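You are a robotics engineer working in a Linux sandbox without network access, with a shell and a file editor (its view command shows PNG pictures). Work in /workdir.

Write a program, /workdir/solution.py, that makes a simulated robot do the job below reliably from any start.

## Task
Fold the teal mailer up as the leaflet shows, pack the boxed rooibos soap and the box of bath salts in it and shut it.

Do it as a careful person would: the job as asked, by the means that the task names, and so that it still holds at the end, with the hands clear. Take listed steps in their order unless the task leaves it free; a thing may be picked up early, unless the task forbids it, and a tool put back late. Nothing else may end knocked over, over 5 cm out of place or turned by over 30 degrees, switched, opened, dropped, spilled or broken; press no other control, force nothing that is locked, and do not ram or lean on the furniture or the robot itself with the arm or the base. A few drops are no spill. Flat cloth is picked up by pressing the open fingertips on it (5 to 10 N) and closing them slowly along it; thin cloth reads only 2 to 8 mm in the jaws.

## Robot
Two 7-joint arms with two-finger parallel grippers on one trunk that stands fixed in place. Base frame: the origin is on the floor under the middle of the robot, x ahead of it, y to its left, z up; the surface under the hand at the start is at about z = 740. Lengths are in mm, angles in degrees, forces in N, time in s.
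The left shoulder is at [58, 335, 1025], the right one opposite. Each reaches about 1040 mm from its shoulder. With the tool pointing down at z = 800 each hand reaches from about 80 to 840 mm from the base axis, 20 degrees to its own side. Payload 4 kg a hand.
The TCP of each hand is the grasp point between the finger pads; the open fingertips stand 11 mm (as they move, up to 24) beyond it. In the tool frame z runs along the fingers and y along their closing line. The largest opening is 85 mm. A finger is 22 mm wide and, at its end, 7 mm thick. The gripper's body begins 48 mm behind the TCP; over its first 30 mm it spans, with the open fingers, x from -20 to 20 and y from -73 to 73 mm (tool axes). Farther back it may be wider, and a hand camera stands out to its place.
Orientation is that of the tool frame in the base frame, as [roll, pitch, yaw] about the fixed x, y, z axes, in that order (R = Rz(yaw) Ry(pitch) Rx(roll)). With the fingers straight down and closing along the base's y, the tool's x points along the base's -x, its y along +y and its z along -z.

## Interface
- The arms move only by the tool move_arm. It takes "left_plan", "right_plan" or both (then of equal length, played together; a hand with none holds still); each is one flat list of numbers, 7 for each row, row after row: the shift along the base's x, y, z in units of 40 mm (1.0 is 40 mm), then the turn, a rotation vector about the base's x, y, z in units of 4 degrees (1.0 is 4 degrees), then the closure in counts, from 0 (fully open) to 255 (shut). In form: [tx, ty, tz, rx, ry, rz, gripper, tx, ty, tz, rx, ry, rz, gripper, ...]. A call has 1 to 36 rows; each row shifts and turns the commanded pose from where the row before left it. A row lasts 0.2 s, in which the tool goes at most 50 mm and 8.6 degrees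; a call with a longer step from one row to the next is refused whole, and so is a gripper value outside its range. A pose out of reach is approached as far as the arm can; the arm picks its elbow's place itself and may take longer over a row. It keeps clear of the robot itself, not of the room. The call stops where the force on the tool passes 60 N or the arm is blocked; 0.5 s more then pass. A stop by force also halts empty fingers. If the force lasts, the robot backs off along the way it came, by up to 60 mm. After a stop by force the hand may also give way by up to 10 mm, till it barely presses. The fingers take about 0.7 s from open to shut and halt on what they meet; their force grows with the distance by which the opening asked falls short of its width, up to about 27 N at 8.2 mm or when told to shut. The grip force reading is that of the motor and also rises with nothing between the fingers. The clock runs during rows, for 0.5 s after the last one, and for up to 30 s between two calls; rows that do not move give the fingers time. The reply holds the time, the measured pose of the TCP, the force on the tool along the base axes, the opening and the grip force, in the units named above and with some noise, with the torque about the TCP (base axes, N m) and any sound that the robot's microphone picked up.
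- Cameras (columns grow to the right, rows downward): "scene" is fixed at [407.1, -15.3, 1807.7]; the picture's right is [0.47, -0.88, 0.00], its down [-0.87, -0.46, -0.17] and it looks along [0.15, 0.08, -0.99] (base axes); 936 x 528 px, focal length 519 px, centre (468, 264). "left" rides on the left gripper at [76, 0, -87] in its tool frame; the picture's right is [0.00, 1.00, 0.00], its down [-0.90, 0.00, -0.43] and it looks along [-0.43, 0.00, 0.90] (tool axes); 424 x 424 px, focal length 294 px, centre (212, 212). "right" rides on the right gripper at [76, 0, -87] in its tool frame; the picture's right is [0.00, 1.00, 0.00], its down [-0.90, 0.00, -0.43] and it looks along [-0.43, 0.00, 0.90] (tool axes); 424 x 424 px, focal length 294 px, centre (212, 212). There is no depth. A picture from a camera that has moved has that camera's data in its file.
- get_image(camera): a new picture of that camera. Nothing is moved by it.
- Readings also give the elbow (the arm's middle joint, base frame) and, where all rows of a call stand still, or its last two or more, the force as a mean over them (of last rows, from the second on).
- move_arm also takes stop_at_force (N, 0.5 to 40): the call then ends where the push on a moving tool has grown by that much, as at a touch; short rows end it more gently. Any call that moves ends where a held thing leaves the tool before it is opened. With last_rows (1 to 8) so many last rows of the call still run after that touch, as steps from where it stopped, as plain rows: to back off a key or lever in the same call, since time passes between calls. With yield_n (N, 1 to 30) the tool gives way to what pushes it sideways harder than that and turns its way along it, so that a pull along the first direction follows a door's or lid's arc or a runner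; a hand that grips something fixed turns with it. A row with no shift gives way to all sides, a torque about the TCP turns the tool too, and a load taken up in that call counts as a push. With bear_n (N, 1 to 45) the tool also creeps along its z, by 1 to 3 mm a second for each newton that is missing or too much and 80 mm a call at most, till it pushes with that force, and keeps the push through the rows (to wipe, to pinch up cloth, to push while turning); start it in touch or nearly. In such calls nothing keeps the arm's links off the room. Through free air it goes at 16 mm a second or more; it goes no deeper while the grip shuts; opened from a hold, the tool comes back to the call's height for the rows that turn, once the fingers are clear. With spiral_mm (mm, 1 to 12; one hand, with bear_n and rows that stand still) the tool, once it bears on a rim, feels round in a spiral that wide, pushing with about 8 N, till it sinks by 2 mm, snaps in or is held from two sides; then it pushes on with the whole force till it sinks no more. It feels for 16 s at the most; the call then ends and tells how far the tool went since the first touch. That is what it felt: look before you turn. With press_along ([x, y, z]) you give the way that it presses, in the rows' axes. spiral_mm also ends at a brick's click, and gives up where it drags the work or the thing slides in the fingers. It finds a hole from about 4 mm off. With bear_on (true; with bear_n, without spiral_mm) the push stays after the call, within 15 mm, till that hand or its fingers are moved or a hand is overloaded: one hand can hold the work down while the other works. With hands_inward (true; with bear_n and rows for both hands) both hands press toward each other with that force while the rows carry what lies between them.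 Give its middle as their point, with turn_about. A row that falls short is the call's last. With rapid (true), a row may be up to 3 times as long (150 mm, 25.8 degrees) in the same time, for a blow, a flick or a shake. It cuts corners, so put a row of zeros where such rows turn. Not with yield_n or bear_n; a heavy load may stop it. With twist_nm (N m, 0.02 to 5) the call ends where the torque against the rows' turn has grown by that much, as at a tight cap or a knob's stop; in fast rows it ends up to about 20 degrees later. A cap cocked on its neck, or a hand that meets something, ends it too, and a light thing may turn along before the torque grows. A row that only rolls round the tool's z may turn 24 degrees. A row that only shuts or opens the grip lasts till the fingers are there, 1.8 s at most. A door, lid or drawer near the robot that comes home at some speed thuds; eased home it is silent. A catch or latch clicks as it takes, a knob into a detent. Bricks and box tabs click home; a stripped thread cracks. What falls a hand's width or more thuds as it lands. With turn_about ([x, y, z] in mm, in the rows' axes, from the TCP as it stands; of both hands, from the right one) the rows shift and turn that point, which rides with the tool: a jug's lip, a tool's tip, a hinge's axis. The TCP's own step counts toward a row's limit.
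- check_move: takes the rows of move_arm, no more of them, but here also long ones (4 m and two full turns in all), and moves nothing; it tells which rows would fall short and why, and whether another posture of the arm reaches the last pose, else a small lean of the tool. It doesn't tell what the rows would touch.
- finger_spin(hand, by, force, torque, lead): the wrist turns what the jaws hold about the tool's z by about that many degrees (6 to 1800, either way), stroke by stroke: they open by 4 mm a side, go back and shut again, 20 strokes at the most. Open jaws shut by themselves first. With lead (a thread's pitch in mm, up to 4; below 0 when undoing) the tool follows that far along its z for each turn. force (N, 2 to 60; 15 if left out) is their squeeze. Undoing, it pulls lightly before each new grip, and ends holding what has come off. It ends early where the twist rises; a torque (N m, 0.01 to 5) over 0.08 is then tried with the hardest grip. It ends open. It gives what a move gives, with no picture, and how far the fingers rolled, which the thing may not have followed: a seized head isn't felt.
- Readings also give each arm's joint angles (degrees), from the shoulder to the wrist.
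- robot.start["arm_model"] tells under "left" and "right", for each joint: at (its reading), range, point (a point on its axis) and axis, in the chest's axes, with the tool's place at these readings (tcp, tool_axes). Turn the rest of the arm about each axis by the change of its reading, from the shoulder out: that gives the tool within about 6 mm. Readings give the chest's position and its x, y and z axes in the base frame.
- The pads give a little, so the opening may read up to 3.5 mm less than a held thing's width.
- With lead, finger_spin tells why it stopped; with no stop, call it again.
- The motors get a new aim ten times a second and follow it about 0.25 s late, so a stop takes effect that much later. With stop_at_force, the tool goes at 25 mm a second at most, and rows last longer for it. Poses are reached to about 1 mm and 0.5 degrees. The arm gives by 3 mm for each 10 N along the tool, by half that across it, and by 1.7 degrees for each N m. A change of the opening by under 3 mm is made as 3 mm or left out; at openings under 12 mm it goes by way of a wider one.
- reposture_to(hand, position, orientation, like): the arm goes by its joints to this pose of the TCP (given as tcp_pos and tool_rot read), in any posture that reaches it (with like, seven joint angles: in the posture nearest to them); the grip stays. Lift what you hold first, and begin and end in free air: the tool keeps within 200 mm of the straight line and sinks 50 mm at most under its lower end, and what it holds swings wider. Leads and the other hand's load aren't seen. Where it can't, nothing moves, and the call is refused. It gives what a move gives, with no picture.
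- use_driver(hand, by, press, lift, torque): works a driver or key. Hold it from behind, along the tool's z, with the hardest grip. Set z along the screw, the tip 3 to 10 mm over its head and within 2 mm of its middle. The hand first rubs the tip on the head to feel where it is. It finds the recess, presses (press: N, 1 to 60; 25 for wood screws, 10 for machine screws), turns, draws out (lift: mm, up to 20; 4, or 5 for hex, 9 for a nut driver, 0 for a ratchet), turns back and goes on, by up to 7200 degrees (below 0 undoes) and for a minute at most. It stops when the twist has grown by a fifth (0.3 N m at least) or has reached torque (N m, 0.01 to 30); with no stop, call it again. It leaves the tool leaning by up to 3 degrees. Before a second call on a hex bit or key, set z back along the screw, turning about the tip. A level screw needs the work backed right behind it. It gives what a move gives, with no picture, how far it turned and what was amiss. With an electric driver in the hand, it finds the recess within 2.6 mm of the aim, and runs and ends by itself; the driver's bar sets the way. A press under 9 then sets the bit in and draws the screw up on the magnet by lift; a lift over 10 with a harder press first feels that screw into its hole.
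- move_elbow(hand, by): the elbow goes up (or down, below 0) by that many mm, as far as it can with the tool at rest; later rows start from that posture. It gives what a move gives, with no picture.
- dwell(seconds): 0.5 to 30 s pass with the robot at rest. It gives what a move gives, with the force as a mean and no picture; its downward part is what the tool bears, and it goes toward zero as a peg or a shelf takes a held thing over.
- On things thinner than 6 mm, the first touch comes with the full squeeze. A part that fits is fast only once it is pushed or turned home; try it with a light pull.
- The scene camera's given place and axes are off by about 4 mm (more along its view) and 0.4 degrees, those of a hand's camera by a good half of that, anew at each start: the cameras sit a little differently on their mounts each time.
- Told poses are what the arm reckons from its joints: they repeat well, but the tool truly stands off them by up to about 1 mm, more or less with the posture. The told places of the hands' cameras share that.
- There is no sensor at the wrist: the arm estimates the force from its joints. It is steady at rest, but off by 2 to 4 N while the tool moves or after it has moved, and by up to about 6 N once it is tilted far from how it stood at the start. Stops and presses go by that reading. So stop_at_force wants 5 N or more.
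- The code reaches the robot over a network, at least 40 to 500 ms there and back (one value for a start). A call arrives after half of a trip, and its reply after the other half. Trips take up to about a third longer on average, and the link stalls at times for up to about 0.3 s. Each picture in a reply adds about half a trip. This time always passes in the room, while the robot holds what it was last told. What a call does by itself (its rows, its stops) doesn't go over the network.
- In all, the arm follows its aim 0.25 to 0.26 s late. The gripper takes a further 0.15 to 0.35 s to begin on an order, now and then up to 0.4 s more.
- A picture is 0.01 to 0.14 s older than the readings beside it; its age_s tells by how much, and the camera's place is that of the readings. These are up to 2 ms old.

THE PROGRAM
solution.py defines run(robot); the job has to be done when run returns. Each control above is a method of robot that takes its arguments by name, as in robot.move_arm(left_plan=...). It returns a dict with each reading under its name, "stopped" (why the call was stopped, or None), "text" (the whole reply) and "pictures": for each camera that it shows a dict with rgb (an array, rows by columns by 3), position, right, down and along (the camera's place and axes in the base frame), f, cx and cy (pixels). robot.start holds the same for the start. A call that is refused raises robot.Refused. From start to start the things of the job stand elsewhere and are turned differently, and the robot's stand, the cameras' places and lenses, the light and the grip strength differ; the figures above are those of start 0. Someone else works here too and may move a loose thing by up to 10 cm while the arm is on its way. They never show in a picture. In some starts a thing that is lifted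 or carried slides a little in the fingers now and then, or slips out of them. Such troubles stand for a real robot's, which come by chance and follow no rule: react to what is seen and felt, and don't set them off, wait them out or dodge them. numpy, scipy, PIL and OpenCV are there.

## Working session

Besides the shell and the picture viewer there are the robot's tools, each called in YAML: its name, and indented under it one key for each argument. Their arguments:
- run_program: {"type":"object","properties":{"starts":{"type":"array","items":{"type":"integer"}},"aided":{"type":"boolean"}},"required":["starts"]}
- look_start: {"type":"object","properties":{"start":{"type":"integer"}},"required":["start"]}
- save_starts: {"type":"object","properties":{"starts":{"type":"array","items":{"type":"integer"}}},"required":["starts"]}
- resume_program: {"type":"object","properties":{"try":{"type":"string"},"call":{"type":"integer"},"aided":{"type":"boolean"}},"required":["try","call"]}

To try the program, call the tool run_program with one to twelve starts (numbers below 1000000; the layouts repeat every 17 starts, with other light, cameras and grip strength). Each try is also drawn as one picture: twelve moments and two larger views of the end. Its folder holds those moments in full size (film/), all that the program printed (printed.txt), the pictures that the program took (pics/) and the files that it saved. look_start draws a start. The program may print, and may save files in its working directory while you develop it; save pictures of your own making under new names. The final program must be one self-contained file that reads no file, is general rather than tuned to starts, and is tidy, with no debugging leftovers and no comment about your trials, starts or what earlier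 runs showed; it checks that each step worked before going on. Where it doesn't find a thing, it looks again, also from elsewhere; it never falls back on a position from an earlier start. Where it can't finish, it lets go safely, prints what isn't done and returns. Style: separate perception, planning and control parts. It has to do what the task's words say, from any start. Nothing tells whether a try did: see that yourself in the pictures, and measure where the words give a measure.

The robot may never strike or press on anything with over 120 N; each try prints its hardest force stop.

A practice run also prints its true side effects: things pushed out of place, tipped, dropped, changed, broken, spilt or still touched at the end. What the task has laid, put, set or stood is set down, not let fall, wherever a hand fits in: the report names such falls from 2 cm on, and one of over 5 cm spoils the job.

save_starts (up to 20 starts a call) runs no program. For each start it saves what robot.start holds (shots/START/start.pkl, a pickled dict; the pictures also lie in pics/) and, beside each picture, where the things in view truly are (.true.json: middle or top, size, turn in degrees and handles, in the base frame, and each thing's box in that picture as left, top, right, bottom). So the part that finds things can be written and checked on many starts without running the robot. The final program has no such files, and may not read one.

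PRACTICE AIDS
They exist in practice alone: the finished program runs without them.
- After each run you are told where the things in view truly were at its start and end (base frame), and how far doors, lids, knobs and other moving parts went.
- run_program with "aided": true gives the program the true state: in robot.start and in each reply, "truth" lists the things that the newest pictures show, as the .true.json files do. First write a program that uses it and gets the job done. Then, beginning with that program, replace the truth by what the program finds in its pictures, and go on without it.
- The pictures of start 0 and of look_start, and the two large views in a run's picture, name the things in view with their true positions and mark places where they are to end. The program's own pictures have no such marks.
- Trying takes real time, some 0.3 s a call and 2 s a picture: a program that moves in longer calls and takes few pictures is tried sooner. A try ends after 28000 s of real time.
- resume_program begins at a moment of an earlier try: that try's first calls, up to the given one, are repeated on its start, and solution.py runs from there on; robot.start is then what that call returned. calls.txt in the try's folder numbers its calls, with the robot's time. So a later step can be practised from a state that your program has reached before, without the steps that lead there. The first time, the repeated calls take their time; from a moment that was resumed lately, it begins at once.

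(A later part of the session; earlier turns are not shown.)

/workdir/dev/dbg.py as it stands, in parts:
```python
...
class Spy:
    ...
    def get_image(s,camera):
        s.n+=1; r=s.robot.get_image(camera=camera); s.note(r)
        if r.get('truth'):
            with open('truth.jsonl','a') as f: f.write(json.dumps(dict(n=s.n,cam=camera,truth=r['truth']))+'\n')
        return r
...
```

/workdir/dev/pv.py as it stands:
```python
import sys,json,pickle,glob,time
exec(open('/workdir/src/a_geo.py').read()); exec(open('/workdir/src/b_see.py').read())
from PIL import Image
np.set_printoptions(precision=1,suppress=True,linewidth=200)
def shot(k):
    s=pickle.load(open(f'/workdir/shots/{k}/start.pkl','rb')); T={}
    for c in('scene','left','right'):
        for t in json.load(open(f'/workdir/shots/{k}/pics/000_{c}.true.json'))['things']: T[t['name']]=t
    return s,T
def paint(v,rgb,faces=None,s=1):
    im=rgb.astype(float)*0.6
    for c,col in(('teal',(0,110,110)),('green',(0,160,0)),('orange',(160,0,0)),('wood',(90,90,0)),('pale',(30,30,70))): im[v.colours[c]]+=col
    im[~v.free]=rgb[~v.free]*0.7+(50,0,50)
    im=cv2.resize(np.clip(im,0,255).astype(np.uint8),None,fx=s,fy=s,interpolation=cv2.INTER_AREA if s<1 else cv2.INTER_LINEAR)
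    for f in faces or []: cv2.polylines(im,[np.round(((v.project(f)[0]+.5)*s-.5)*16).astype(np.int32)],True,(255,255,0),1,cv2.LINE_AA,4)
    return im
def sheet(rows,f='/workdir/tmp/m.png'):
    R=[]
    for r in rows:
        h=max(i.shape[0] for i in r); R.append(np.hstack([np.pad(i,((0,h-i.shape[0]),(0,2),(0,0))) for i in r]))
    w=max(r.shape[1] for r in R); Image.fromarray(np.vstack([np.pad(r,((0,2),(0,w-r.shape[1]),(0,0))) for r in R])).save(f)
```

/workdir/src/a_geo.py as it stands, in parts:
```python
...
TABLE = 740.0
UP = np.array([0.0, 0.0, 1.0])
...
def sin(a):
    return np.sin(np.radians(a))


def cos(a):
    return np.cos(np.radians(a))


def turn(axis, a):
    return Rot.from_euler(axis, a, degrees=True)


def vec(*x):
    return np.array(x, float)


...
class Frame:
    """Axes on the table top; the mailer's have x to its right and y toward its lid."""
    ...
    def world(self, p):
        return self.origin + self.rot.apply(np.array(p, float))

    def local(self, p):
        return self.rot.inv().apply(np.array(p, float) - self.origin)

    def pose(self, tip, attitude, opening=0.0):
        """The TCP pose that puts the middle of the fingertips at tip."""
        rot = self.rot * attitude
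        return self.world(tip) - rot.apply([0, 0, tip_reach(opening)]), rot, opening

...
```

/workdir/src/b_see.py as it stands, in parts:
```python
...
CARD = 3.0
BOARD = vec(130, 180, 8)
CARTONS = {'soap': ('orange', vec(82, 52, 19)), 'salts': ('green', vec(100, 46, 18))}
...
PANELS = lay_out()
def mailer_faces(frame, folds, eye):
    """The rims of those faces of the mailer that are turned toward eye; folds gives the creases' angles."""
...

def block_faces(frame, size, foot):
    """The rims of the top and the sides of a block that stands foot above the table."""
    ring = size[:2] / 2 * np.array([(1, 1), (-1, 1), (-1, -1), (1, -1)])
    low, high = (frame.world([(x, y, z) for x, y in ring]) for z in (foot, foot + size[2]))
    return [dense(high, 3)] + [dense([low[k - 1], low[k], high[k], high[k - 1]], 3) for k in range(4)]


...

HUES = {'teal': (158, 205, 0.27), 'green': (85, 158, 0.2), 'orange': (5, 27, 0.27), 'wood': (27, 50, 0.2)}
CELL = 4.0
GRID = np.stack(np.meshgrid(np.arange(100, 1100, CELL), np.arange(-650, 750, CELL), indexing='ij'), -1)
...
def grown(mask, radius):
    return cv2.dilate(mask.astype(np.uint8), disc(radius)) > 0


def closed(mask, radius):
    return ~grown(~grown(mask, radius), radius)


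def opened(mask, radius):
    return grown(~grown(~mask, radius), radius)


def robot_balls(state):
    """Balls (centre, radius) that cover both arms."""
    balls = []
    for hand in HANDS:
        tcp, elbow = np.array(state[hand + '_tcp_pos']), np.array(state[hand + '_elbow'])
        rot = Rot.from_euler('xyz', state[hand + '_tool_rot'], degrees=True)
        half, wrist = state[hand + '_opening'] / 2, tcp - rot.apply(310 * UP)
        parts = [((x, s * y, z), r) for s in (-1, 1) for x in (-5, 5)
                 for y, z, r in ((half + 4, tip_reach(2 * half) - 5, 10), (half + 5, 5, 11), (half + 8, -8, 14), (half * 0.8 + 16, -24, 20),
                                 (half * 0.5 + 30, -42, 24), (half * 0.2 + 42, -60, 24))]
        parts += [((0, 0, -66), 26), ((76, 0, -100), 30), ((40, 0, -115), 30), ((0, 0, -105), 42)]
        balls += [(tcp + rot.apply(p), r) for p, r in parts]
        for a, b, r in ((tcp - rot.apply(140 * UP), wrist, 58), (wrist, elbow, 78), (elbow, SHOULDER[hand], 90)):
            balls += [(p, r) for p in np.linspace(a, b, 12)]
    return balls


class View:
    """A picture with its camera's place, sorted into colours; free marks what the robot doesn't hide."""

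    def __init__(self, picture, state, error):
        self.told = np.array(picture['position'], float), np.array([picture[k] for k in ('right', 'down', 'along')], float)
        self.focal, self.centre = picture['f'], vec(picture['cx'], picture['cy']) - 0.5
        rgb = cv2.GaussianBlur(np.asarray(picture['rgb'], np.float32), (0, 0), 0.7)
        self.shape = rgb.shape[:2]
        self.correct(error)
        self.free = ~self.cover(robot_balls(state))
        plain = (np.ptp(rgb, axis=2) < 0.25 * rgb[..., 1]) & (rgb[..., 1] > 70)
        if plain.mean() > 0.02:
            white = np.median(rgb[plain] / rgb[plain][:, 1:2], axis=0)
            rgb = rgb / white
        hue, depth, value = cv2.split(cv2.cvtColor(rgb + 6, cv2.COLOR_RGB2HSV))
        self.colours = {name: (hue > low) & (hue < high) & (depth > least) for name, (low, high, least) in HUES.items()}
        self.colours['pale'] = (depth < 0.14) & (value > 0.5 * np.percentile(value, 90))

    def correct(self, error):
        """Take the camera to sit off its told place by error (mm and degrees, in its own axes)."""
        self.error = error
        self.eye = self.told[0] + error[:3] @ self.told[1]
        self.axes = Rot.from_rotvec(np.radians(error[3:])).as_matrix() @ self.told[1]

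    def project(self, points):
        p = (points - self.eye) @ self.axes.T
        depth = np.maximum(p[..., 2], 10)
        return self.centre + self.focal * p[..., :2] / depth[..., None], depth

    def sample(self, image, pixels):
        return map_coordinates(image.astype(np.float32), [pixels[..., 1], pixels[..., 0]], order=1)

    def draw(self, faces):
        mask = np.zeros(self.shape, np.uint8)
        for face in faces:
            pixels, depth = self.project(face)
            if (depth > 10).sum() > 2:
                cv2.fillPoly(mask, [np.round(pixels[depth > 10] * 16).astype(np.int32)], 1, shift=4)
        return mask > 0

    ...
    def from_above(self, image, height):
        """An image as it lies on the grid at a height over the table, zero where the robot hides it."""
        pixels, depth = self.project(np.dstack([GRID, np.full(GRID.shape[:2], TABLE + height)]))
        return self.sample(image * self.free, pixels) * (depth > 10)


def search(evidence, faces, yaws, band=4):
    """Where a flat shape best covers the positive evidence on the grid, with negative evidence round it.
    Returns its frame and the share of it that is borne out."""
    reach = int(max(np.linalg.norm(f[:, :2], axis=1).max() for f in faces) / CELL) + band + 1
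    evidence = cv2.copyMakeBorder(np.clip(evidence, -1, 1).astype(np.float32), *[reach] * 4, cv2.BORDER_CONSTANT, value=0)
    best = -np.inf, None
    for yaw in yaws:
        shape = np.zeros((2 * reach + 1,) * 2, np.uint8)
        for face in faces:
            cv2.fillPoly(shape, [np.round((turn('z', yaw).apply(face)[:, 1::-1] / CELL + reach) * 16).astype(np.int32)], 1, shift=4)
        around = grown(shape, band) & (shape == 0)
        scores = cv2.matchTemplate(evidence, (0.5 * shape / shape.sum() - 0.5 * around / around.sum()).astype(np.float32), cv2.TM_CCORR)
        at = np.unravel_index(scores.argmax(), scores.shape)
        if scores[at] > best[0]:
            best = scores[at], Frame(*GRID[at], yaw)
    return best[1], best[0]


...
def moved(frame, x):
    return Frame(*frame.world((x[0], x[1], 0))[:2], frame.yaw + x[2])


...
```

View /workdir/tmp/m.png

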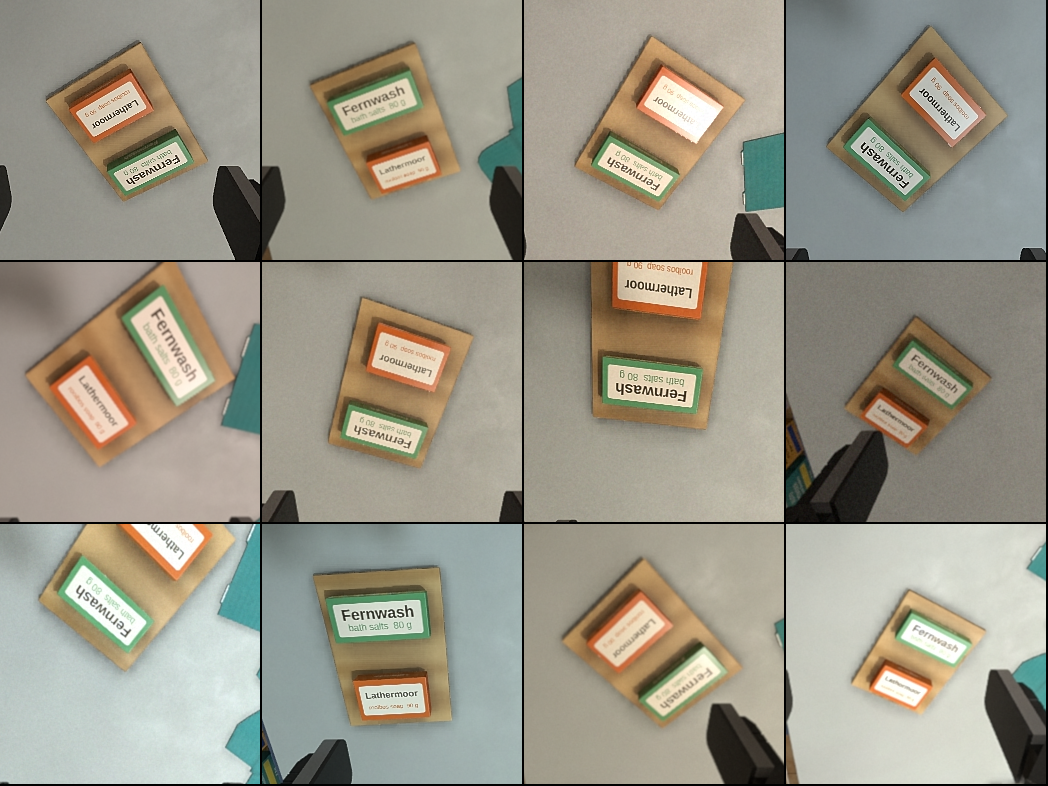

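```bash
cd /workdir && cat > tmp/t3.py <<'E'
exec(open('/workdir/dev/pv.py').read())
for k in range(17):
    s,T=shot(k); b=T['toiletries board']; top=b['centre'][1]+abs(65*sin(b['yaw']))+abs(90*cos(b['yaw']))
    F=Frame(545,max(130,top+135),-90)
    print(k,'top %.0f'%top,[(F.local(T[n]['centre'])[:2].round().tolist(),T[n]['yaw']) for n in('boxed rooibos soap','box of bath salts')], T['mailer leaflet']['centre'] if 'mailer leaflet' in T else None)
E
python3 tmp/t3.py; grep -h "TXT" runs/04[5-9]*/printed.txt runs/05*/printed.txt | cut -c1-260 | sort | uniq -c | sort -rn | head -20; grep -n "see scene" runs/045_start3/printed.txt runs/045_start8/printed.txt | cut -c1-170 | head -80
```

```text
0 top -46 [([303.0, 28.0], -58.0), ([255.0, 107.0], -58.0)] None
1 top -145 [([352.0, 78.0], 112.0), ([386.0, -8.0], 112.0)] None
2 top 7 [([214.0, -9.0], -121.0), ([261.0, 70.0], -121.0)] None
3 top -123 [([331.0, -84.0], -135.0), ([396.0, -19.0], -135.0)] None
4 top -35 [([314.0, -32.0], 35.0), ([238.0, -84.0], 35.0)] None
5 top -23 [([228.0, -35.0], -107.0), ([255.0, 53.0], -107.0)] None
6 top -167 [([365.0, -166.0], -96.0), ([376.0, -75.0], -96.0)] None
7 top -185 [([428.0, 30.0], 67.0), ([392.0, -55.0], 67.0)] None
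8 top -229 [([499.0, 99.0], 48.0), ([437.0, 31.0], 48.0)] None
9 top -133 [([341.0, -162.0], -129.0), ([399.0, -90.0], -129.0)] None
10 top -233 [([431.0, 28.0], 93.0), ([435.0, -63.0], 93.0)] None
11 top -59 [([246.0, -55.0], -168.0), ([336.0, -37.0], -168.0)] None
12 top -186 [([458.0, 7.0], -45.0), ([393.0, 72.0], -45.0)] None
13 top -73 [([341.0, -57.0], 2.0), ([249.0, -61.0], 2.0)] None
14 top -160 [([369.0, -61.0], -84.0), ([359.0, 31.0], -84.0)] None
15 top -88 [([368.0, -86.0], -21.0), ([282.0, -53.0], -21.0)] None
16 top -63 [([315.0, 162.0], 61.0), ([271.0, 82.0], 61.0)] None
      3   TXT ['heard: click, click']
      1   TXT ['heard: click, click', 'stopped in row 8 (left hand): the held thing left the tool; the commanded pose is now the measured one']
runs/045_start3/printed.txt:4:  see scene [0.  0.1] 0.0 
runs/045_start3/printed.txt:11:  see scene [ 0. -1.] -0.0 
runs/045_start3/printed.txt:19:  see scene [-0.2  0.3] -0.2 fw=40
runs/045_start3/printed.txt:22:  see scene [-0.2  0.3] -0.2 fw=138 lfe=-6 rfe=-6
runs/045_start3/printed.txt:25:  see scene [ 0.1 -0.3] -0.1 fw=78
runs/045_start3/printed.txt:28:  see scene [0.  0.1] -0.0 fw=78
runs/045_start3/printed.txt:33:  see scene [-0.1 -0.5] 0.3 fw=78 lid=9
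runs/045_start3/printed.txt:36:  see scene [-0.2 -0.4] 0.3 bw=6 fw=78 lid=94 tf=2
runs/045_start3/printed.txt:38:  see scene [-0.2 -0.4] 0.3 bw=16 fw=78 lid=75
runs/045_start3/printed.txt:40:  see scene [-0.2 -0.4] 0.3 bw=89 fw=78 lid=42
runs/045_start3/printed.txt:42:  see scene [-0.2 -0.4] 0.3 bw=135 fw=78 lid=-30
runs/045_start3/printed.txt:44:  see scene [-0.2 -0.4] 0.3 bw=74 fw=78
runs/045_start3/printed.txt:47:  see scene [0. 0.] 0.0 bw=69 fw=78 lbe=147
runs/045_start3/printed.txt:48:  see scene [0. 0.] 0.0 bw=67 fw=78 lbe=83
runs/045_start3/printed.txt:50:  see scene [0. 0.] 0.0 bw=67 fw=73 lbe=83 lfe=146
runs/045_start3/printed.txt:51:  see scene [0.  0.3] 0.0 bw=67 fw=72 lbe=83 lfe=84
runs/045_start3/printed.txt:58:  see scene [ 0.1 -0. ] 0.0 bw=67 fw=72 lbe=83 lfe=84
runs/045_start3/printed.txt:61:  see scene [0. 0.] 0.0 bw=67 fw=72 lbe=83 lfe=84 rbe=147
runs/045_start3/printed.txt:62:  see scene [0. 0.] 0.0 bw=66 fw=72 lbe=83 lfe=84 rbe=84
runs/045_start3/printed.txt:64:  see scene [0. 0.] 0.0 bw=66 fw=74 lbe=83 lfe=84 rbe=84 rfe=148
runs/045_start3/printed.txt:65:  see scene [0. 0.] 0.0 bw=66 fw=73 lbe=83 lfe=84 rbe=84 rfe=85
runs/045_start3/printed.txt:68:  see scene [0. 0.] 0.0 bw=66 fw=73 lbe=83 lfe=84 rbe=84 rfe=85
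runs/045_start3/printed.txt:70:  see scene [-0.1  0. ] 0.0 bw=66 fw=73 lbe=83 lfe=84 rbe=84 rfe=85 riw=49 rwt=8
runs/045_start3/printed.txt:72:  see scene [-0.1  0. ] 0.0 bw=66 fw=73 lbe=83 lfe=84 rbe=84 rfe=85 riw=22
runs/045_start3/printed.txt:75:  see scene [-0.1 -0.1] -0.1 bw=66 fw=73 lbe=83 lfe=84 rbe=84 rfe=85 riw=38 row=4 rwt=7
runs/045_start3/printed.txt:77:  see scene [-0.1  0.4] 0.1 bw=66 fw=73 lbe=83 lfe=84 rbe=84 rfe=85 riw=84 row=3 rwt=11
runs/045_start3/printed.txt:79:  see scene [-0.1  0.7] 0.3 bw=66 fw=73 lbe=83 lfe=84 low=2 rbe=87 rfe=88 riw=20 row=84 rwt=-2
runs/045_start3/printed.txt:81:  see scene [-0.1  0.7] 0.2 bw=66 fw=73 lbe=83 lfe=84 rbe=84 rfe=85 riw=38 row=44
runs/045_start3/printed.txt:84:  see scene [-0.4  0.7] 0.3 bw=90 fw=92 lbe=82 lfe=83 lid=-6 rfe=88 riw=38
runs/045_start3/printed.txt:86:  see scene [-0.4  0.7] 0.4 fw=92 lbe=82 lfe=83 rbe=89 rfe=89 riw=62 row=84 rwt=5
runs/045_start3/printed.txt:88:  see scene [-0.5  2.7] 1.5 bw=91 lbe=82 lfe=82 rbe=90 rfe=90 riw=92 row=90 rwt=10
runs/045_start3/printed.txt:90:  see scene [2.6 3.6] 1.5 bw=91 fw=91 lbe=79 lfe=79 rbe=90 rfe=90 riw=126 row=90 rwt=47
runs/045_start3/printed.txt:92:  see scene [2.3 3.8] 1.3 bw=91 lbe=79 lfe=80 rbe=90 rfe=90 riw=112 row=90 rwt=68
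runs/045_start3/printed.txt:94:  see scene [1.7 3.9] 1.3 bw=91 fw=91 lbe=80 lfe=80 rbe=90 rfe=90 riw=112 row=89 rwt=52
runs/045_start8/printed.txt:4:  see scene [0.  0.1] 0.0 
runs/045_start8/printed.txt:11:  see scene [-2.3 -0.9] 0.1 
runs/045_start8/printed.txt:19:  see scene [-0.1 -0. ] -0.0 fw=40
runs/045_start8/printed.txt:22:  see scene [-0.2 -0. ] -0.0 fw=137 lfe=-4 rfe=-4
runs/045_start8/printed.txt:25:  see scene [ 0.1 -0.1] -0.1 fw=77
runs/045_start8/printed.txt:28:  see scene [0. 0.] 0.0 fw=77
runs/045_start8/printed.txt:33:  see scene [-0.5 -0.3] 0.3 fw=77 lid=10
runs/045_start8/printed.txt:36:  see scene [-0.6 -0.2] 0.3 bw=6 fw=77 lid=94 tf=2
runs/045_start8/printed.txt:38:  see scene [-0.6 -0.2] 0.3 bw=18 fw=77 lid=72
runs/045_start8/printed.txt:40:  see scene [-0.7 -0.1] 0.4 bw=91 fw=77 lid=40
runs/045_start8/printed.txt:42:  see scene [-0.8 -0.2] 0.5 bw=136 fw=77 lbe=-2 lid=-32 rbe=-2
runs/045_start8/printed.txt:44:  see scene [-0.8 -0.2] 0.5 bw=73 fw=77
runs/045_start8/printed.txt:47:  see scene [0. 0.] 0.0 bw=69 fw=77 lbe=146
runs/045_start8/printed.txt:48:  see scene [0.  0.1] -0.1 bw=68 fw=77 lbe=83
runs/045_start8/printed.txt:50:  see scene [-0.1  0. ] -0.1 bw=68 fw=72 lbe=83 lfe=150
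runs/045_start8/printed.txt:51:  see scene [-0.1  0.2] -0.0 bw=68 fw=72 lbe=83 lfe=85
runs/045_start8/printed.txt:58:  see scene [-0.   0.2] -0.1 bw=68 fw=72 lbe=83 lfe=85
runs/045_start8/printed.txt:61:  see scene [0. 0.] 0.0 bw=68 fw=72 lbe=83 lfe=85 rbe=149
runs/045_start8/printed.txt:62:  see scene [0. 0.] 0.0 bw=68 fw=72 lbe=83 lfe=85 rbe=84
runs/045_start8/printed.txt:64:  see scene [0. 0.] 0.0 bw=68 fw=75 lbe=83 lfe=85 rbe=84 rfe=148
runs/045_start8/printed.txt:65:  see scene [0. 0.] 0.0 bw=68 fw=73 lbe=83 lfe=85 rbe=84 rfe=83
runs/045_start8/printed.txt:68:  see scene [ 0. -0.] 0.0 bw=68 fw=73 lbe=83 lfe=85 rbe=84 rfe=83
runs/045_start8/printed.txt:70:  see scene [-0.1  0. ] 0.0 bw=68 fw=73 lbe=83 lfe=85 rbe=84 rfe=83 riw=51 rwt=7
runs/045_start8/printed.txt:72:  see scene [-0.1  0. ] 0.0 bw=68 fw=73 lbe=83 lfe=85 rbe=84 rfe=83 riw=22
runs/045_start8/printed.txt:75:  see scene [-0.1  0.1] 0.0 bw=68 fw=73 lbe=83 lfe=85 rbe=84 rfe=83 riw=39 row=4 rwt=7
runs/045_start8/printed.txt:77:  see scene [0.  0.1] 0.1 bw=68 fw=73 lbe=83 lfe=85 rbe=84 rfe=83 riw=84 row=4 rwt=11
runs/045_start8/printed.txt:79:  see scene [0.  0.1] 0.1 bw=68 fw=73 lbe=83 lfe=85 low=2 rbe=87 rfe=88 riw=20 row=84 rwt=-2
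runs/045_start8/printed.txt:81:  see scene [ 0.2 -0.1] -0.1 bw=68 fw=73 lbe=83 lfe=85 rbe=84 rfe=83 riw=37 row=43
runs/045_start8/printed.txt:84:  see scene [-0.1 -0.1] -0.1 bw=87 fw=92 lbe=83 lfe=85 rfe=88 riw=37
runs/045_start8/printed.txt:86:  see scene [ 0.5 -1.8] -1.2 fw=92 lbe=83 lfe=85 rbe=86 rfe=89 riw=87 row=62 rwt=9
runs/045_start8/printed.txt:88:  see scene [-0.  -1.1] -0.9 bw=89 lbe=83 lfe=86 rbe=90 rfe=90 riw=94 row=90 rwt=10
runs/045_start8/printed.txt:90:  see scene [-2.5  0.3] -0.2 bw=90 fw=92 lbe=85 lfe=88 rbe=90 rfe=90 riw=126 row=90 rwt=47
runs/045_start8/printed.txt:92:  see scene [-2.   0.1] -0.4 bw=90 fw=91 lbe=84 lfe=88 rbe=90 rfe=90 riw=110 row=90 rwt=70
runs/045_start8/printed.txt:94:  see scene [-1.3  0.1] -0.4 bw=90 fw=91 lbe=84 lfe=88 rbe=90 rfe=90 riw=111 row=90 rwt=57
```

```bash
cd /workdir && grep -h "TXT" runs/*/printed.txt | sed 's/[0-9.]\+/N/g' | cut -c1-330 | sort | uniq -c | sort -rn | head -30; grep -h -i "refus" runs/*/printed.txt runs/*/calls.txt | cut -c1-250 | head; head -5 runs/053_start3/calls.txt | cut -c1-300; cat runs/053_start3/pics/163_right.json | head -50
```

```text
     34   TXT ['right hand out of reach, approached as far as the arm can: row N (row N: joint N at its end (N is at the shoulder); short by N mm and N degrees)']
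     25   TXT ['left hand out of reach, approached as far as the arm can: row N (row N: joint N at its end (N is at the shoulder); short by N mm and N degrees)']
     10   TXT ['right hand out of reach, approached as far as the arm can: row N (row N: the arm would meet the other arm; short by N mm and N degrees)']
      8   TXT ['left hand out of reach, approached as far as the arm can: row N (row N: joint N, N at its end (N is at the shoulder); short by N mm and N degrees)']
      6   TXT ['heard: click, click']
      5   TXT ['stops so far: N, the hardest at N N']
      5   TXT ['stopped in row N (left hand): the force on the tool passed its limit at N N (the readings are from after the stop); the commanded pose is now the measured one']
      4   TXT ['stopped in row N (right hand): the held thing left the tool; the commanded pose is now the measured one']
      3   TXT ['stopped in row N (left hand): the held thing left the tool; the commanded pose is now the measured one']
      2   TXT ['stopped in row N (right hand): the force on the tool passed its limit at N N (the readings are from after the stop); the commanded pose is now the measured one']
      1   TXT ['stops so far: N, the hardest at N N', 'stopped in row N (right hand): the force on the tool passed its limit at N N (the readings are from after the stop); the commanded pose is now the measured one']
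      1   TXT ['stops so far: N, the hardest at N N', 'stopped in row N (left hand): the force on the tool passed its limit at N N (the readings are from after the stop); the commanded pose is now the measured one']
      1   TXT ['right hand out of reach, approached as far as the arm can: row N (row N: joint N, N at its end (N is at the shoulder); short by N mm and N degrees)']
      1   TXT ['left hand out of reach, approached as far as the arm can: row N (row N: the arm would meet the other arm; short by N mm and N degrees)', 'right hand out of reach, approached as far as the arm can: row N (row N: the arm would meet the other arm; short by N mm and N degrees)']
      1   TXT ['left hand out of reach, approached as far as the arm can: row N (row N: joint N, N at its end (N is at the shoulder); short by N mm and N degrees)', 'stops so far: N, the hardest at N N']
      1   TXT ['heard: click, click', 'stopped in row N (left hand): the held thing left the tool; the commanded pose is now the measured one']
      1   TXT ["stopped in row N (right hand): the force on the tool changed by as much as was asked; the commanded pose now lies on the row's line, as far along as the tool got"]
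      1   TXT ["stopped in row N (left hand): the force on the tool changed by as much as was asked; the commanded pose now lies on the row's line, as far along as the tool got"]
['Refused', 'start']
Refused: it found no way there; nothing moved
Refused: it found no way there; nothing moved
1 3.1 s move_arm
2 3.5 s get_image
3 4.0 s get_image
4 4.6 s get_image
5 6.9 s move_arm
{"position": [470.6, 154.0, 856.7], "right": [0.0004, 0.9975, 0.0711], "down": [0.904, -0.0307, 0.4266], "along": [0.4277, 0.0641, -0.9017], "f": 293.5, "cx": 212.0, "cy": 212.0, "age_s": 0.024}
```

```bash
cd /workdir && python3 - <<'E'
from PIL import Image
import numpy as np
P='runs/053_start3/pics/'
L=[np.array(Image.open(P+n+'.png').convert('RGB')) for n in ('125_left','126_right','133_left','142_left','158_left','159_right','163_right','173_left','174_right','198_left','210_left','211_right')]
im=np.vstack([np.hstack(L[i:i+4]) for i in (0,4,8)])
Image.fromarray(im).resize((1272,954)).save('tmp/m.png')
E
```

```text
(no output)
```

View /workdir/tmp/m.png

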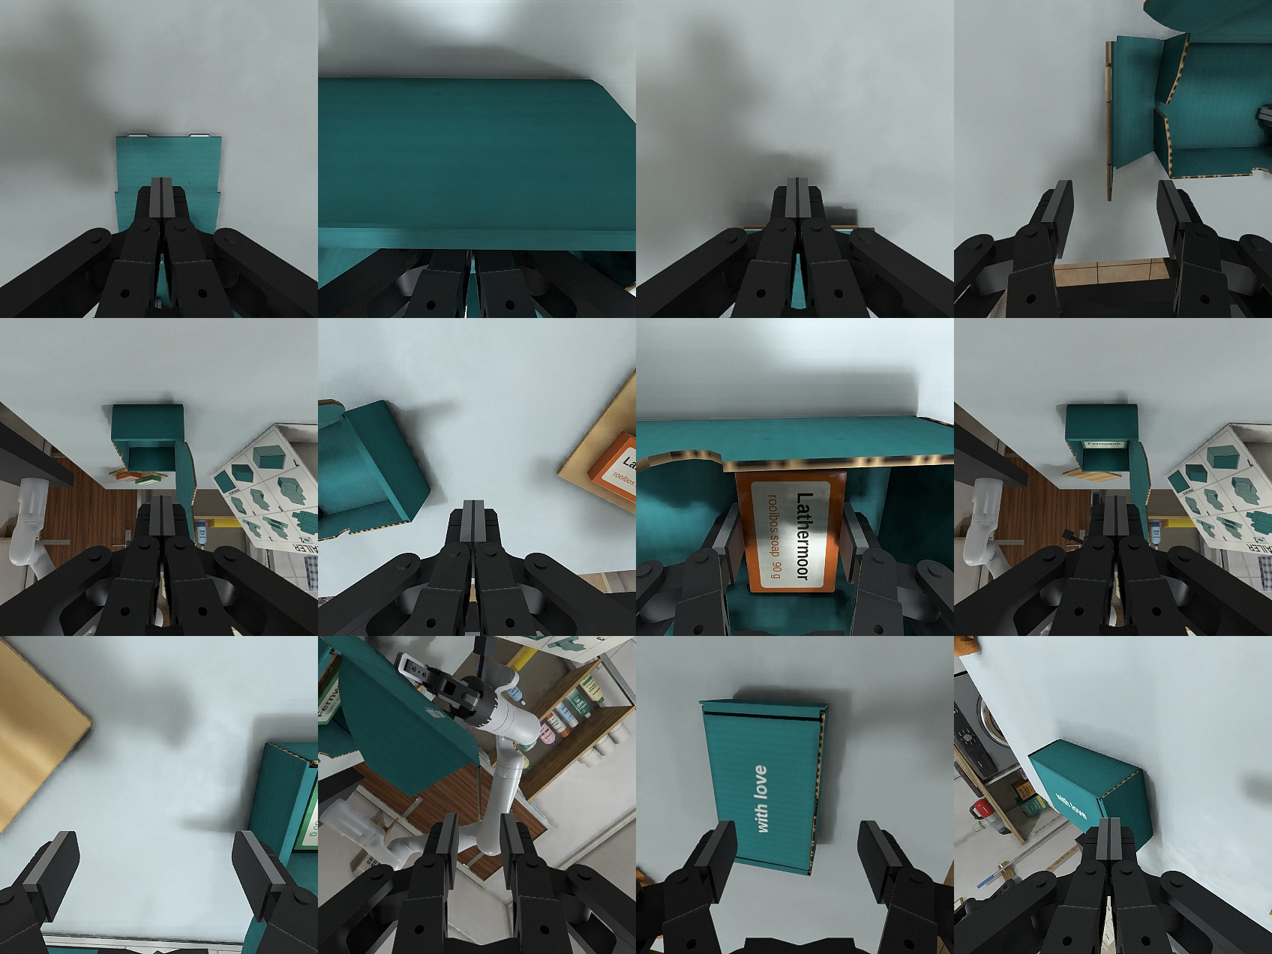

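```bash
cd /workdir && cp -r src old/src_pre && python3 - <<'E'
import re
s=open('src/b_see.py').read()
s=s[:s.index('def search(')]
s=s.replace('''def block_faces(frame, size, foot):
    """The rims of the top and the sides of a block that stands foot above the table."""
    ring = size[:2] / 2 * np.array([(1, 1), (-1, 1), (-1, -1), (1, -1)])
    low, high = (frame.world([(x, y, z) for x, y in ring]) for z in (foot, foot + size[2]))
''','''def block_faces(foot, rot, size):
    """The rims of the top and the sides of a block; foot is the middle of its underside."""
    ring = size[:2] / 2 * np.array([(1, 1), (-1, 1), (-1, -1), (1, -1)])
    low, high = (foot + rot.apply([(x, y, z) for x, y in ring]) for z in (0, size[2]))
''')
s=s.replace('''HUES = {''','''CAMERAS = {'scene': (4.0, 0.4), 'left': (2.5, 0.25), 'right': (2.5, 0.25)}
HUES = {''')
s=s.replace('''    def __init__(self, picture, state, error):
''','''    def __init__(self, camera, picture, state, error):
        self.camera = camera
''')
s=s.replace('''def robot_balls(state):''','''def filled(mask):
    """Every patch of a mask, filled out to its convex hull."""
    result = np.zeros(mask.shape, np.uint8)
    for rim in cv2.findContours(closed(mask, 2).astype(np.uint8), cv2.RETR_EXTERNAL, cv2.CHAIN_APPROX_SIMPLE)[0]:
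        cv2.fillConvexPoly(result, cv2.convexHull(rim), 1)
    return result > 0


def robot_balls(state):''')
s+='''def search(evidence, outline, yaws, band=4):
    """Where a flat shape best covers the positive evidence on the grid, with negative evidence round it.
    outline(yaw) gives its faces about the origin. Returns its frame and the share that is borne out."""
    reach = int(max(np.linalg.norm(face[:, :2], axis=1).max() for face in outline(yaws[0])) / CELL) + band + 2
    evidence = cv2.copyMakeBorder(np.clip(evidence, -1, 1).astype(np.float32), *[reach] * 4, cv2.BORDER_CONSTANT, value=0)
    best = None, -np.inf
    for yaw in yaws:
        shape = np.zeros((2 * reach + 1,) * 2, np.uint8)
        for face in outline(yaw):
            cv2.fillPoly(shape, [np.round((face[:, 1::-1] / CELL + reach) * 16).astype(np.int32)], 1, shift=4)
        around = grown(shape, band) & (shape == 0)
        scores = cv2.matchTemplate(evidence, (0.5 * shape / shape.sum() - 0.5 * around / around.sum()).astype(np.float32), cv2.TM_CCORR)
        at = np.unravel_index(scores.argmax(), scores.shape)
        if scores[at] > best[1]:
            best = Frame(*GRID[at], yaw), scores[at]
    return best


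def align(views, masks, shape, spread, scales=(8, 3, 1.2)):
    """Fit a shape's outline to the rims of masks. shape(x, view) gives its faces for the unknowns x, which are
    near zero within spread. Returns x and the share of the visible outline that then lies on the rims."""
    fields = [(distance_transform_edt(~m) - distance_transform_edt(m) + m - 0.5).astype(np.float32) for m in masks]
    x = np.zeros(len(spread))

    def outline(view):
        faces = shape(x, view)
        pixels, depth = view.project(np.vstack(faces))
        slit = max(1, min(8, 2.5 * view.focal / np.median(depth)))
        rim = grown(~closed(view.draw(faces), slit), 2) & ~grown(~view.free, 2)
        rim[:4] = rim[-4:] = rim[:, :4] = rim[:, -4:] = False
        return (view.sample(rim, pixels) > 0.5) & (depth > 40)

    def gaps(x):
        found = []
        for view, field, keep in zip(views, fields, kept):
            pixels, depth = view.project(np.vstack(shape(x, view))[keep])
            pixels = np.clip(pixels, 0, np.array(view.shape[::-1]) - 1)
            found.append(view.sample(field, pixels) / np.maximum(view.focal / depth, 1))
        return np.concatenate(found)

    for scale in scales:
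        kept = [outline(view) for view in views]
        if sum(map(np.sum, kept)) < 25:
            return x, 0.0
        for _ in range(4):
            gap = gaps(x)
            slope = np.array([(gaps(x + d) - gap) / d.sum() for d in np.diag(np.minimum(spread, 1) * 0.2)]).T
            weight = 1 / (1 + (gap / scale) ** 2) ** 2 / (4 * scale)
            x = x - np.linalg.solve((slope.T * weight) @ slope + np.diag(1 / spread ** 2), slope.T @ (weight * gap) + x / spread ** 2)
    return x, np.mean(abs(gaps(x)) < 2.5)


def votes(views, wanted, height, against=None):
    """The views' evidence on the grid: positive where they show a wanted colour, negative where they show another."""
    total = 0
    for view in views:
        yes = np.any([view.colours[c] for c in wanted], 0)
        no = ~yes if against is None else np.any([view.colours[c] for c in against], 0)
        total = total + view.from_above(yes * 1.0 - no, height)
    return total


def rectangle(size):
    return lambda yaw: block_faces(np.zeros(3), turn('z', yaw), size)[:1]


def find_blank(views):
    frame, score = search(votes(views, ['teal'], CARD), lambda yaw: [turn('z', yaw).apply(p[3]) for p in PANELS.values()], range(-270, 90, 3))
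    return frame if score > 0.6 else None


def find_mailer(view, near, folds):
    """Search the scene camera's view for the partly folded mailer."""
    def outline(yaw):
        faces = mailer_faces(Frame(*near.origin[:2], yaw), folds, view.eye)
        return [view.eye + (face - view.eye) * (TABLE - view.eye[2]) / (face[:, 2:] - view.eye[2]) - near.origin for face in faces]

    evidence = np.where(np.linalg.norm(GRID - near.origin[:2], axis=2) < 420, votes([view], ['teal'], 0), -1)
    return search(evidence, outline, near.yaw + np.arange(-45, 46, 3))[0]


def fit_mailer(views, frame, folds, spread, doubt):
    """Refine the mailer's frame (within spread) along with its folds and the cameras' errors (within doubt times
    their usual size). Returns the frame and the share of the outline that agrees with it."""
    errors = [view.error for view in views]

    def shape(x, view):
        k = views.index(view)
        view.correct(errors[k] + x[3 + len(folds):].reshape(-1, 6)[k])
        return mailer_faces(frame.moved(*x[:3]), dict(zip(folds, x[3:3 + len(folds)] + list(folds.values()))), view.eye)

    spread = np.concatenate([spread, [4] * len(folds)] + [np.repeat(CAMERAS[view.camera], 3) * doubt for view in views])
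    x, share = align(views, [closed(view.colours['teal'], 1) for view in views], shape, spread)
    return frame.moved(*x[:3]), share


def fold_seen(views, frame, folds, name, least):
    """The angle of a fold where the pictures show it to be under least, else None."""
    angles, against = np.append(np.arange(least, -5, -10)[::-1], np.arange(least + 5, 101, 5)), []
    for angle in angles:
        area = 0
        for view in views:
            shape = view.draw(mailer_faces(frame, {**folds, name: angle}, view.eye))
            wrong = np.where(shape, view.colours['pale'], view.colours['teal']) & view.free
            area += wrong.sum() * (np.linalg.norm(frame.origin - view.eye) / view.focal) ** 2
        against.append(area)
    against = np.array(against)
    return angles[against.argmin()] if against[angles >= least].min() - against.min() > 400 else None


def find_board(views):
    frame, score = search(votes(views, ['wood', 'orange', 'green'], BOARD[2], ['pale', 'teal']), rectangle(BOARD), range(0, 180, 4))
    return frame if score > 0.4 else None


def table_edge(views):
    """How far ahead the table top begins."""
    top = np.clip(votes(views, ['pale', 'teal'], 0), -1, 1)[:, abs(GRID[0, :, 1] - 100) < 400].sum(1)
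    return GRID[np.argmax(np.cumsum(-top[:150])), 0, 0]


def carton_mask(view, colour, faces, margin):
    """The coloured rim of a carton with the label inside it, as far as it lies near these faces."""
    near = grown(view.draw(faces), min(40, margin * view.focal / np.linalg.norm(faces[0].mean(0) - view.eye)))
    mask = opened(view.colours[colour] & near & view.free, view.camera != 'scene')
    hull = np.zeros(view.shape, np.uint8)
    if mask.any():
        cv2.fillConvexPoly(hull, cv2.convexHull(cv2.findNonZero(mask.astype(np.uint8))), 1)
    return hull > 0


def find_carton(views, name, allowed):
    """Search the allowed part of the grid for a carton that lies flat. Returns its frame, or None."""
    colour, size = CARTONS[name]
    evidence = sum(view.from_above(2.0 * filled(view.colours[colour] & view.free) - 1, size[2] + 4) for view in views)
    frame, score = search(np.where(allowed, evidence, -1), rectangle(size), range(0, 180, 5), band=3)
    return frame if score > 0.55 else None


def fit_carton(views, name, frame, foot):
    """Refine the frame of a carton that lies foot above the table. Returns it and the share that agrees."""
    colour, size = CARTONS[name]

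    def shape(x, view=None):
        at = frame.moved(*x)
        return block_faces(at.origin + foot * UP, at.rot, size)

    x, share = align(views, [carton_mask(view, colour, shape((0, 0, 0)), 9) for view in views], shape, vec(10, 10, 8), (4, 1.5))
    return frame.moved(*x), share


def fit_held(view, name, foot, rot):
    """How far a held carton has slid along its length and upward, and how far it is tipped."""
    colour, size = CARTONS[name]

    def shape(x, view=None):
        return block_faces(foot + rot.apply((x[0], 0, x[1])), rot * turn('y', x[2]), size)

    return align([view], [carton_mask(view, colour, shape((0, 0, 0)), 14)], shape, vec(8, 3, 4), (6, 3, 1.5))


class Eyes:
    """Takes pictures, and learns from the flat blank how the cameras sit on their mounts."""

    def __init__(self, robot):
        self.robot = robot
        self.errors = {camera: np.zeros(6) for camera in CAMERAS}
        self.doubt = 1.0

    def views(self, pictures, state):
        return [View(camera, picture, state, self.errors[camera]) for camera, picture in pictures.items()]

    def look(self, state, cameras):
        return self.views({camera: self.robot.get_image(camera=camera)['pictures'][camera] for camera in cameras}, state)

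    def calibrate(self, views, frame):
        """frame is where the fingers have left the blank; returns it as the cameras amend it."""
        for view in views:
            view.correct(np.zeros(6))
        frame = fit_mailer(views, frame, {}, (1.2, 1.2, 0.25), 1)[0]
        self.errors.update({view.camera: view.error for view in views})
        self.doubt = 0.15
        return frame
'''
s=s.replace("map_coordinates(image.astype(np.float32), [pixels","map_coordinates(np.asarray(image, np.float32), [pixels")
open('src/b_see.py','w').write(s)
s=open('src/a_geo.py').read()
s=s.replace('''    def pose(self, tip''','''    def moved(self, x, y, yaw):
        return Frame(*self.world((x, y, 0))[:2], self.yaw + yaw)

    def near(self, other, distance, angle):
        return np.linalg.norm(self.origin - other.origin) < distance and abs((self.yaw - other.yaw + 90) % 180 - 90) < angle

    def pose(self, tip''')
open('src/a_geo.py','w').write(s)
E
sed -i 's/^def shot(k):/def views(s): return {c:View(c,p,s,np.zeros(6)) for c,p in s["pictures"].items()}\ndef shot(k):/' dev/pv.py
cat > tmp/t3.py <<'E'
exec(open('/workdir/dev/pv.py').read())
N={'soap':'boxed rooibos soap','salts':'box of bath salts'}
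rows=[[],[],[],[]]
for k in range(17):
    s,T=shot(k); V=views(s); t=time.time(); out=[]
    b=find_board(V.values()); allowed=np.linalg.norm(GRID-b.origin[:2],axis=2)<330; faces=[]
    for n in N:
        F=Frame(*T[N[n]]['centre'][:2],T[N[n]]['yaw']); e=lambda f:f"{F.local(f.origin)[:2]} {(f.yaw-F.yaw+90)%180-90:.1f}" if f else 'None'
        c=find_carton([V['scene']],n,allowed); c2=find_carton([V['scene'],V['right']],n,allowed)
        f,sh=fit_carton([V['right']],n,c2,8) if c2 else (None,0)
        out.append(f"{n} scene {e(c)} both {e(c2)} fit {e(f)} {sh:.2f}")
        if f: faces+=block_faces(f.origin+8*UP,f.rot,CARTONS[n][1])[:1]
    m=T['teal mailer']; F=Frame(*m['centre'][:2],m['yaw']); t=time.time(); f,sh=fit_mailer(list(V.values()),find_blank(V.values()),{},(20,20,6),1)
    print(k,' | '.join(out),'| blank',e(f),'%.2f %.1fs'%(sh,time.time()-t))
    v=V['right']; c=v.project(np.array(T['toiletries board']['centre']))[0]; x=int(np.clip(c[0]-130,0,424-260)); y=int(np.clip(c[1]-130,0,424-260))
    rows[k//5].append(paint(v,s['pictures']['right']['rgb'],faces)[y:y+260,x:x+260])
sheet(rows)
E
python3 tmp/t3.py
```

```text
0 soap scene None both [ 0.3 -1.4] 3.0 fit [0.  1.6] -0.3 0.85 | salts scene [3.  2.9] -2.0 both [ 0.8 -0.5] -2.0 fit [0.1 0.3] 0.4 0.98 | blank [0.2 1.1] -0.5 1.00 0.4s
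1 soap scene [ 7.  -3.9] 3.0 both [-0.4 -0.9] -2.0 fit [-1.6 -0.4] -0.9 0.84 | salts scene None both [-1.5  1.7] -2.0 fit [-2.6  0.9] -0.4 0.97 | blank [1.6 0.9] 0.8 1.00 0.4s
2 soap scene [ 2.4 -7.9] -4.0 both [1.7 1. ] 6.0 fit [ 2.6 -0.2] -0.8 0.62 | salts scene None both [-3.4  3.8] 1.0 fit [-1.9  3.5] -0.1 0.77 | blank [-0.4  2.1] -0.1 1.00 0.4s
3 soap scene [-1.4 -2.8] 0.0 both [ 1.4 -0. ] 0.0 fit [2.7 0.4] 0.8 0.63 | salts scene [-4.2 -1.4] 0.0 both [-1.4  1.4] 0.0 fit [1.  2.7] 0.1 0.97 | blank [0.9 1.2] 0.6 1.00 0.4s
4 soap scene None both [-2.  -1.1] 0.0 fit [-2.6 -0.3] 0.4 0.76 | salts scene [-1.6 13.4] 0.0 both [-0.7  7.8] 5.0 fit [-1.8 -0.2] -0.1 0.66 | blank [0.5 1. ] 0.0 1.00 0.4s
5 soap scene [-2.9  9.6] -3.0 both [-0.6  1.9] -3.0 fit [-1.8 -0. ] -0.6 0.77 | salts scene None both [-3.5  1. ] -3.0 fit [-1.7 -0.8] -0.4 0.79 | blank [0.8 3.4] -0.3 1.00 0.4s
6 soap scene [-13.   -0.4] 1.0 both [-5.1  0.5] 1.0 fit [-2.2  2.2] -1.5 0.98 | salts scene [-8.2  1.2] 1.0 both [-0.2  2. ] 1.0 fit [-1.7  0.9] -0.5 0.98 | blank [-1.5  3.2] -0.6 1.00 0.5s
7 soap scene None both [-1.2  2.8] 3.0 fit [-1.6  0.6] -0.2 0.82 | salts scene [5.  8.6] -2.0 both [-0.8  1.8] 3.0 fit [-2.3  1.6] 0.1 1.00 | blank [ 0.1 -0.5] 0.3 0.99 0.5s
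8 soap scene [-3.7 -3.3] -3.0 both [-0.7 -0.7] -3.0 fit [-1.7  0.3] 0.8 0.81 | salts scene None both [0.7 0.7] 2.0 fit [-0.8 -0.1] 0.0 0.85 | blank [3.  0.4] 0.7 1.00 0.5s
9 soap scene None both [-7.   0.7] 4.0 fit [-3.2 -1.8] 0.5 0.99 | salts scene None both [-3.  -1.1] -1.0 fit [-1.4 -2.1] -0.4 1.00 | blank [0.1 0.6] 0.3 1.00 0.5s
10 soap scene None both [-1.2 -2.9] 2.0 fit [-3.8 -2.4] -0.1 0.81 | salts scene None both [-4.9  2.3] -3.0 fit [-3.8  0.3] 0.4 1.00 | blank [1.6 2.5] -0.0 1.00 0.5s
11 soap scene [ 0.7 -6.3] -2.0 both [-2.4 -1.5] -2.0 fit [-1.3  1.3] 1.2 0.72 | salts scene [-0.8 -3.9] -2.0 both [0. 0.] -2.0 fit [-2.6  1.1] -0.2 0.99 | blank [-0.1  3. ] 0.7 1.00 0.5s
12 soap scene None both [ 1.4 -1.4] 0.0 fit [-0.5 -0.3] -0.5 0.91 | salts scene [-4.2  2.8] 0.0 both [-1.4 -0. ] 0.0 fit [-1.2 -4.1] 0.8 0.35 | blank [1.5 0.4] -0.3 1.00 0.5s
13 soap scene None both [0. 1.] 3.0 fit [0.8 1.1] 1.3 0.99 | salts scene [-0.2 -7. ] -2.0 both [-0.1 -3. ] -2.0 fit [1.5 1.2] 0.2 1.00 | blank [-0.8  1.3] -0.0 0.99 0.4s
14 soap scene [  -3.9 -257. ] -6.0 both [ 3.  -0.3] -1.0 fit [0.5 0.5] -0.6 0.61 | salts scene [257.7  69.4] 74.0 both [5.4 3.5] -1.0 fit [4.  3.8] 1.2 0.96 | blank [-0.8  1.8] 0.5 1.00 0.4s
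15 soap scene [ 7.5 -5.7] 1.0 both [-2.8 -1.1] -4.0 fit [-6.4  1. ] -0.2 0.99 | salts scene [ 7.3 -7.9] 1.0 both [-3.  -3.3] -4.0 fit [-6.1  0.4] 0.4 0.97 | blank [-1.4 -0.3] -0.2 1.00 0.4s
16 soap scene [-2.3  2.1] 4.0 both [-2.3  2.1] 4.0 fit [ 1.1 -5.6] 1.1 1.00 | salts scene [-2.3  2.1] -1.0 both [-0.4 -1.4] -1.0 fit [ 3.5 -3.6] -0.6 0.53 | blank [0.7 4.1] -0.1 0.99 0.4s
```

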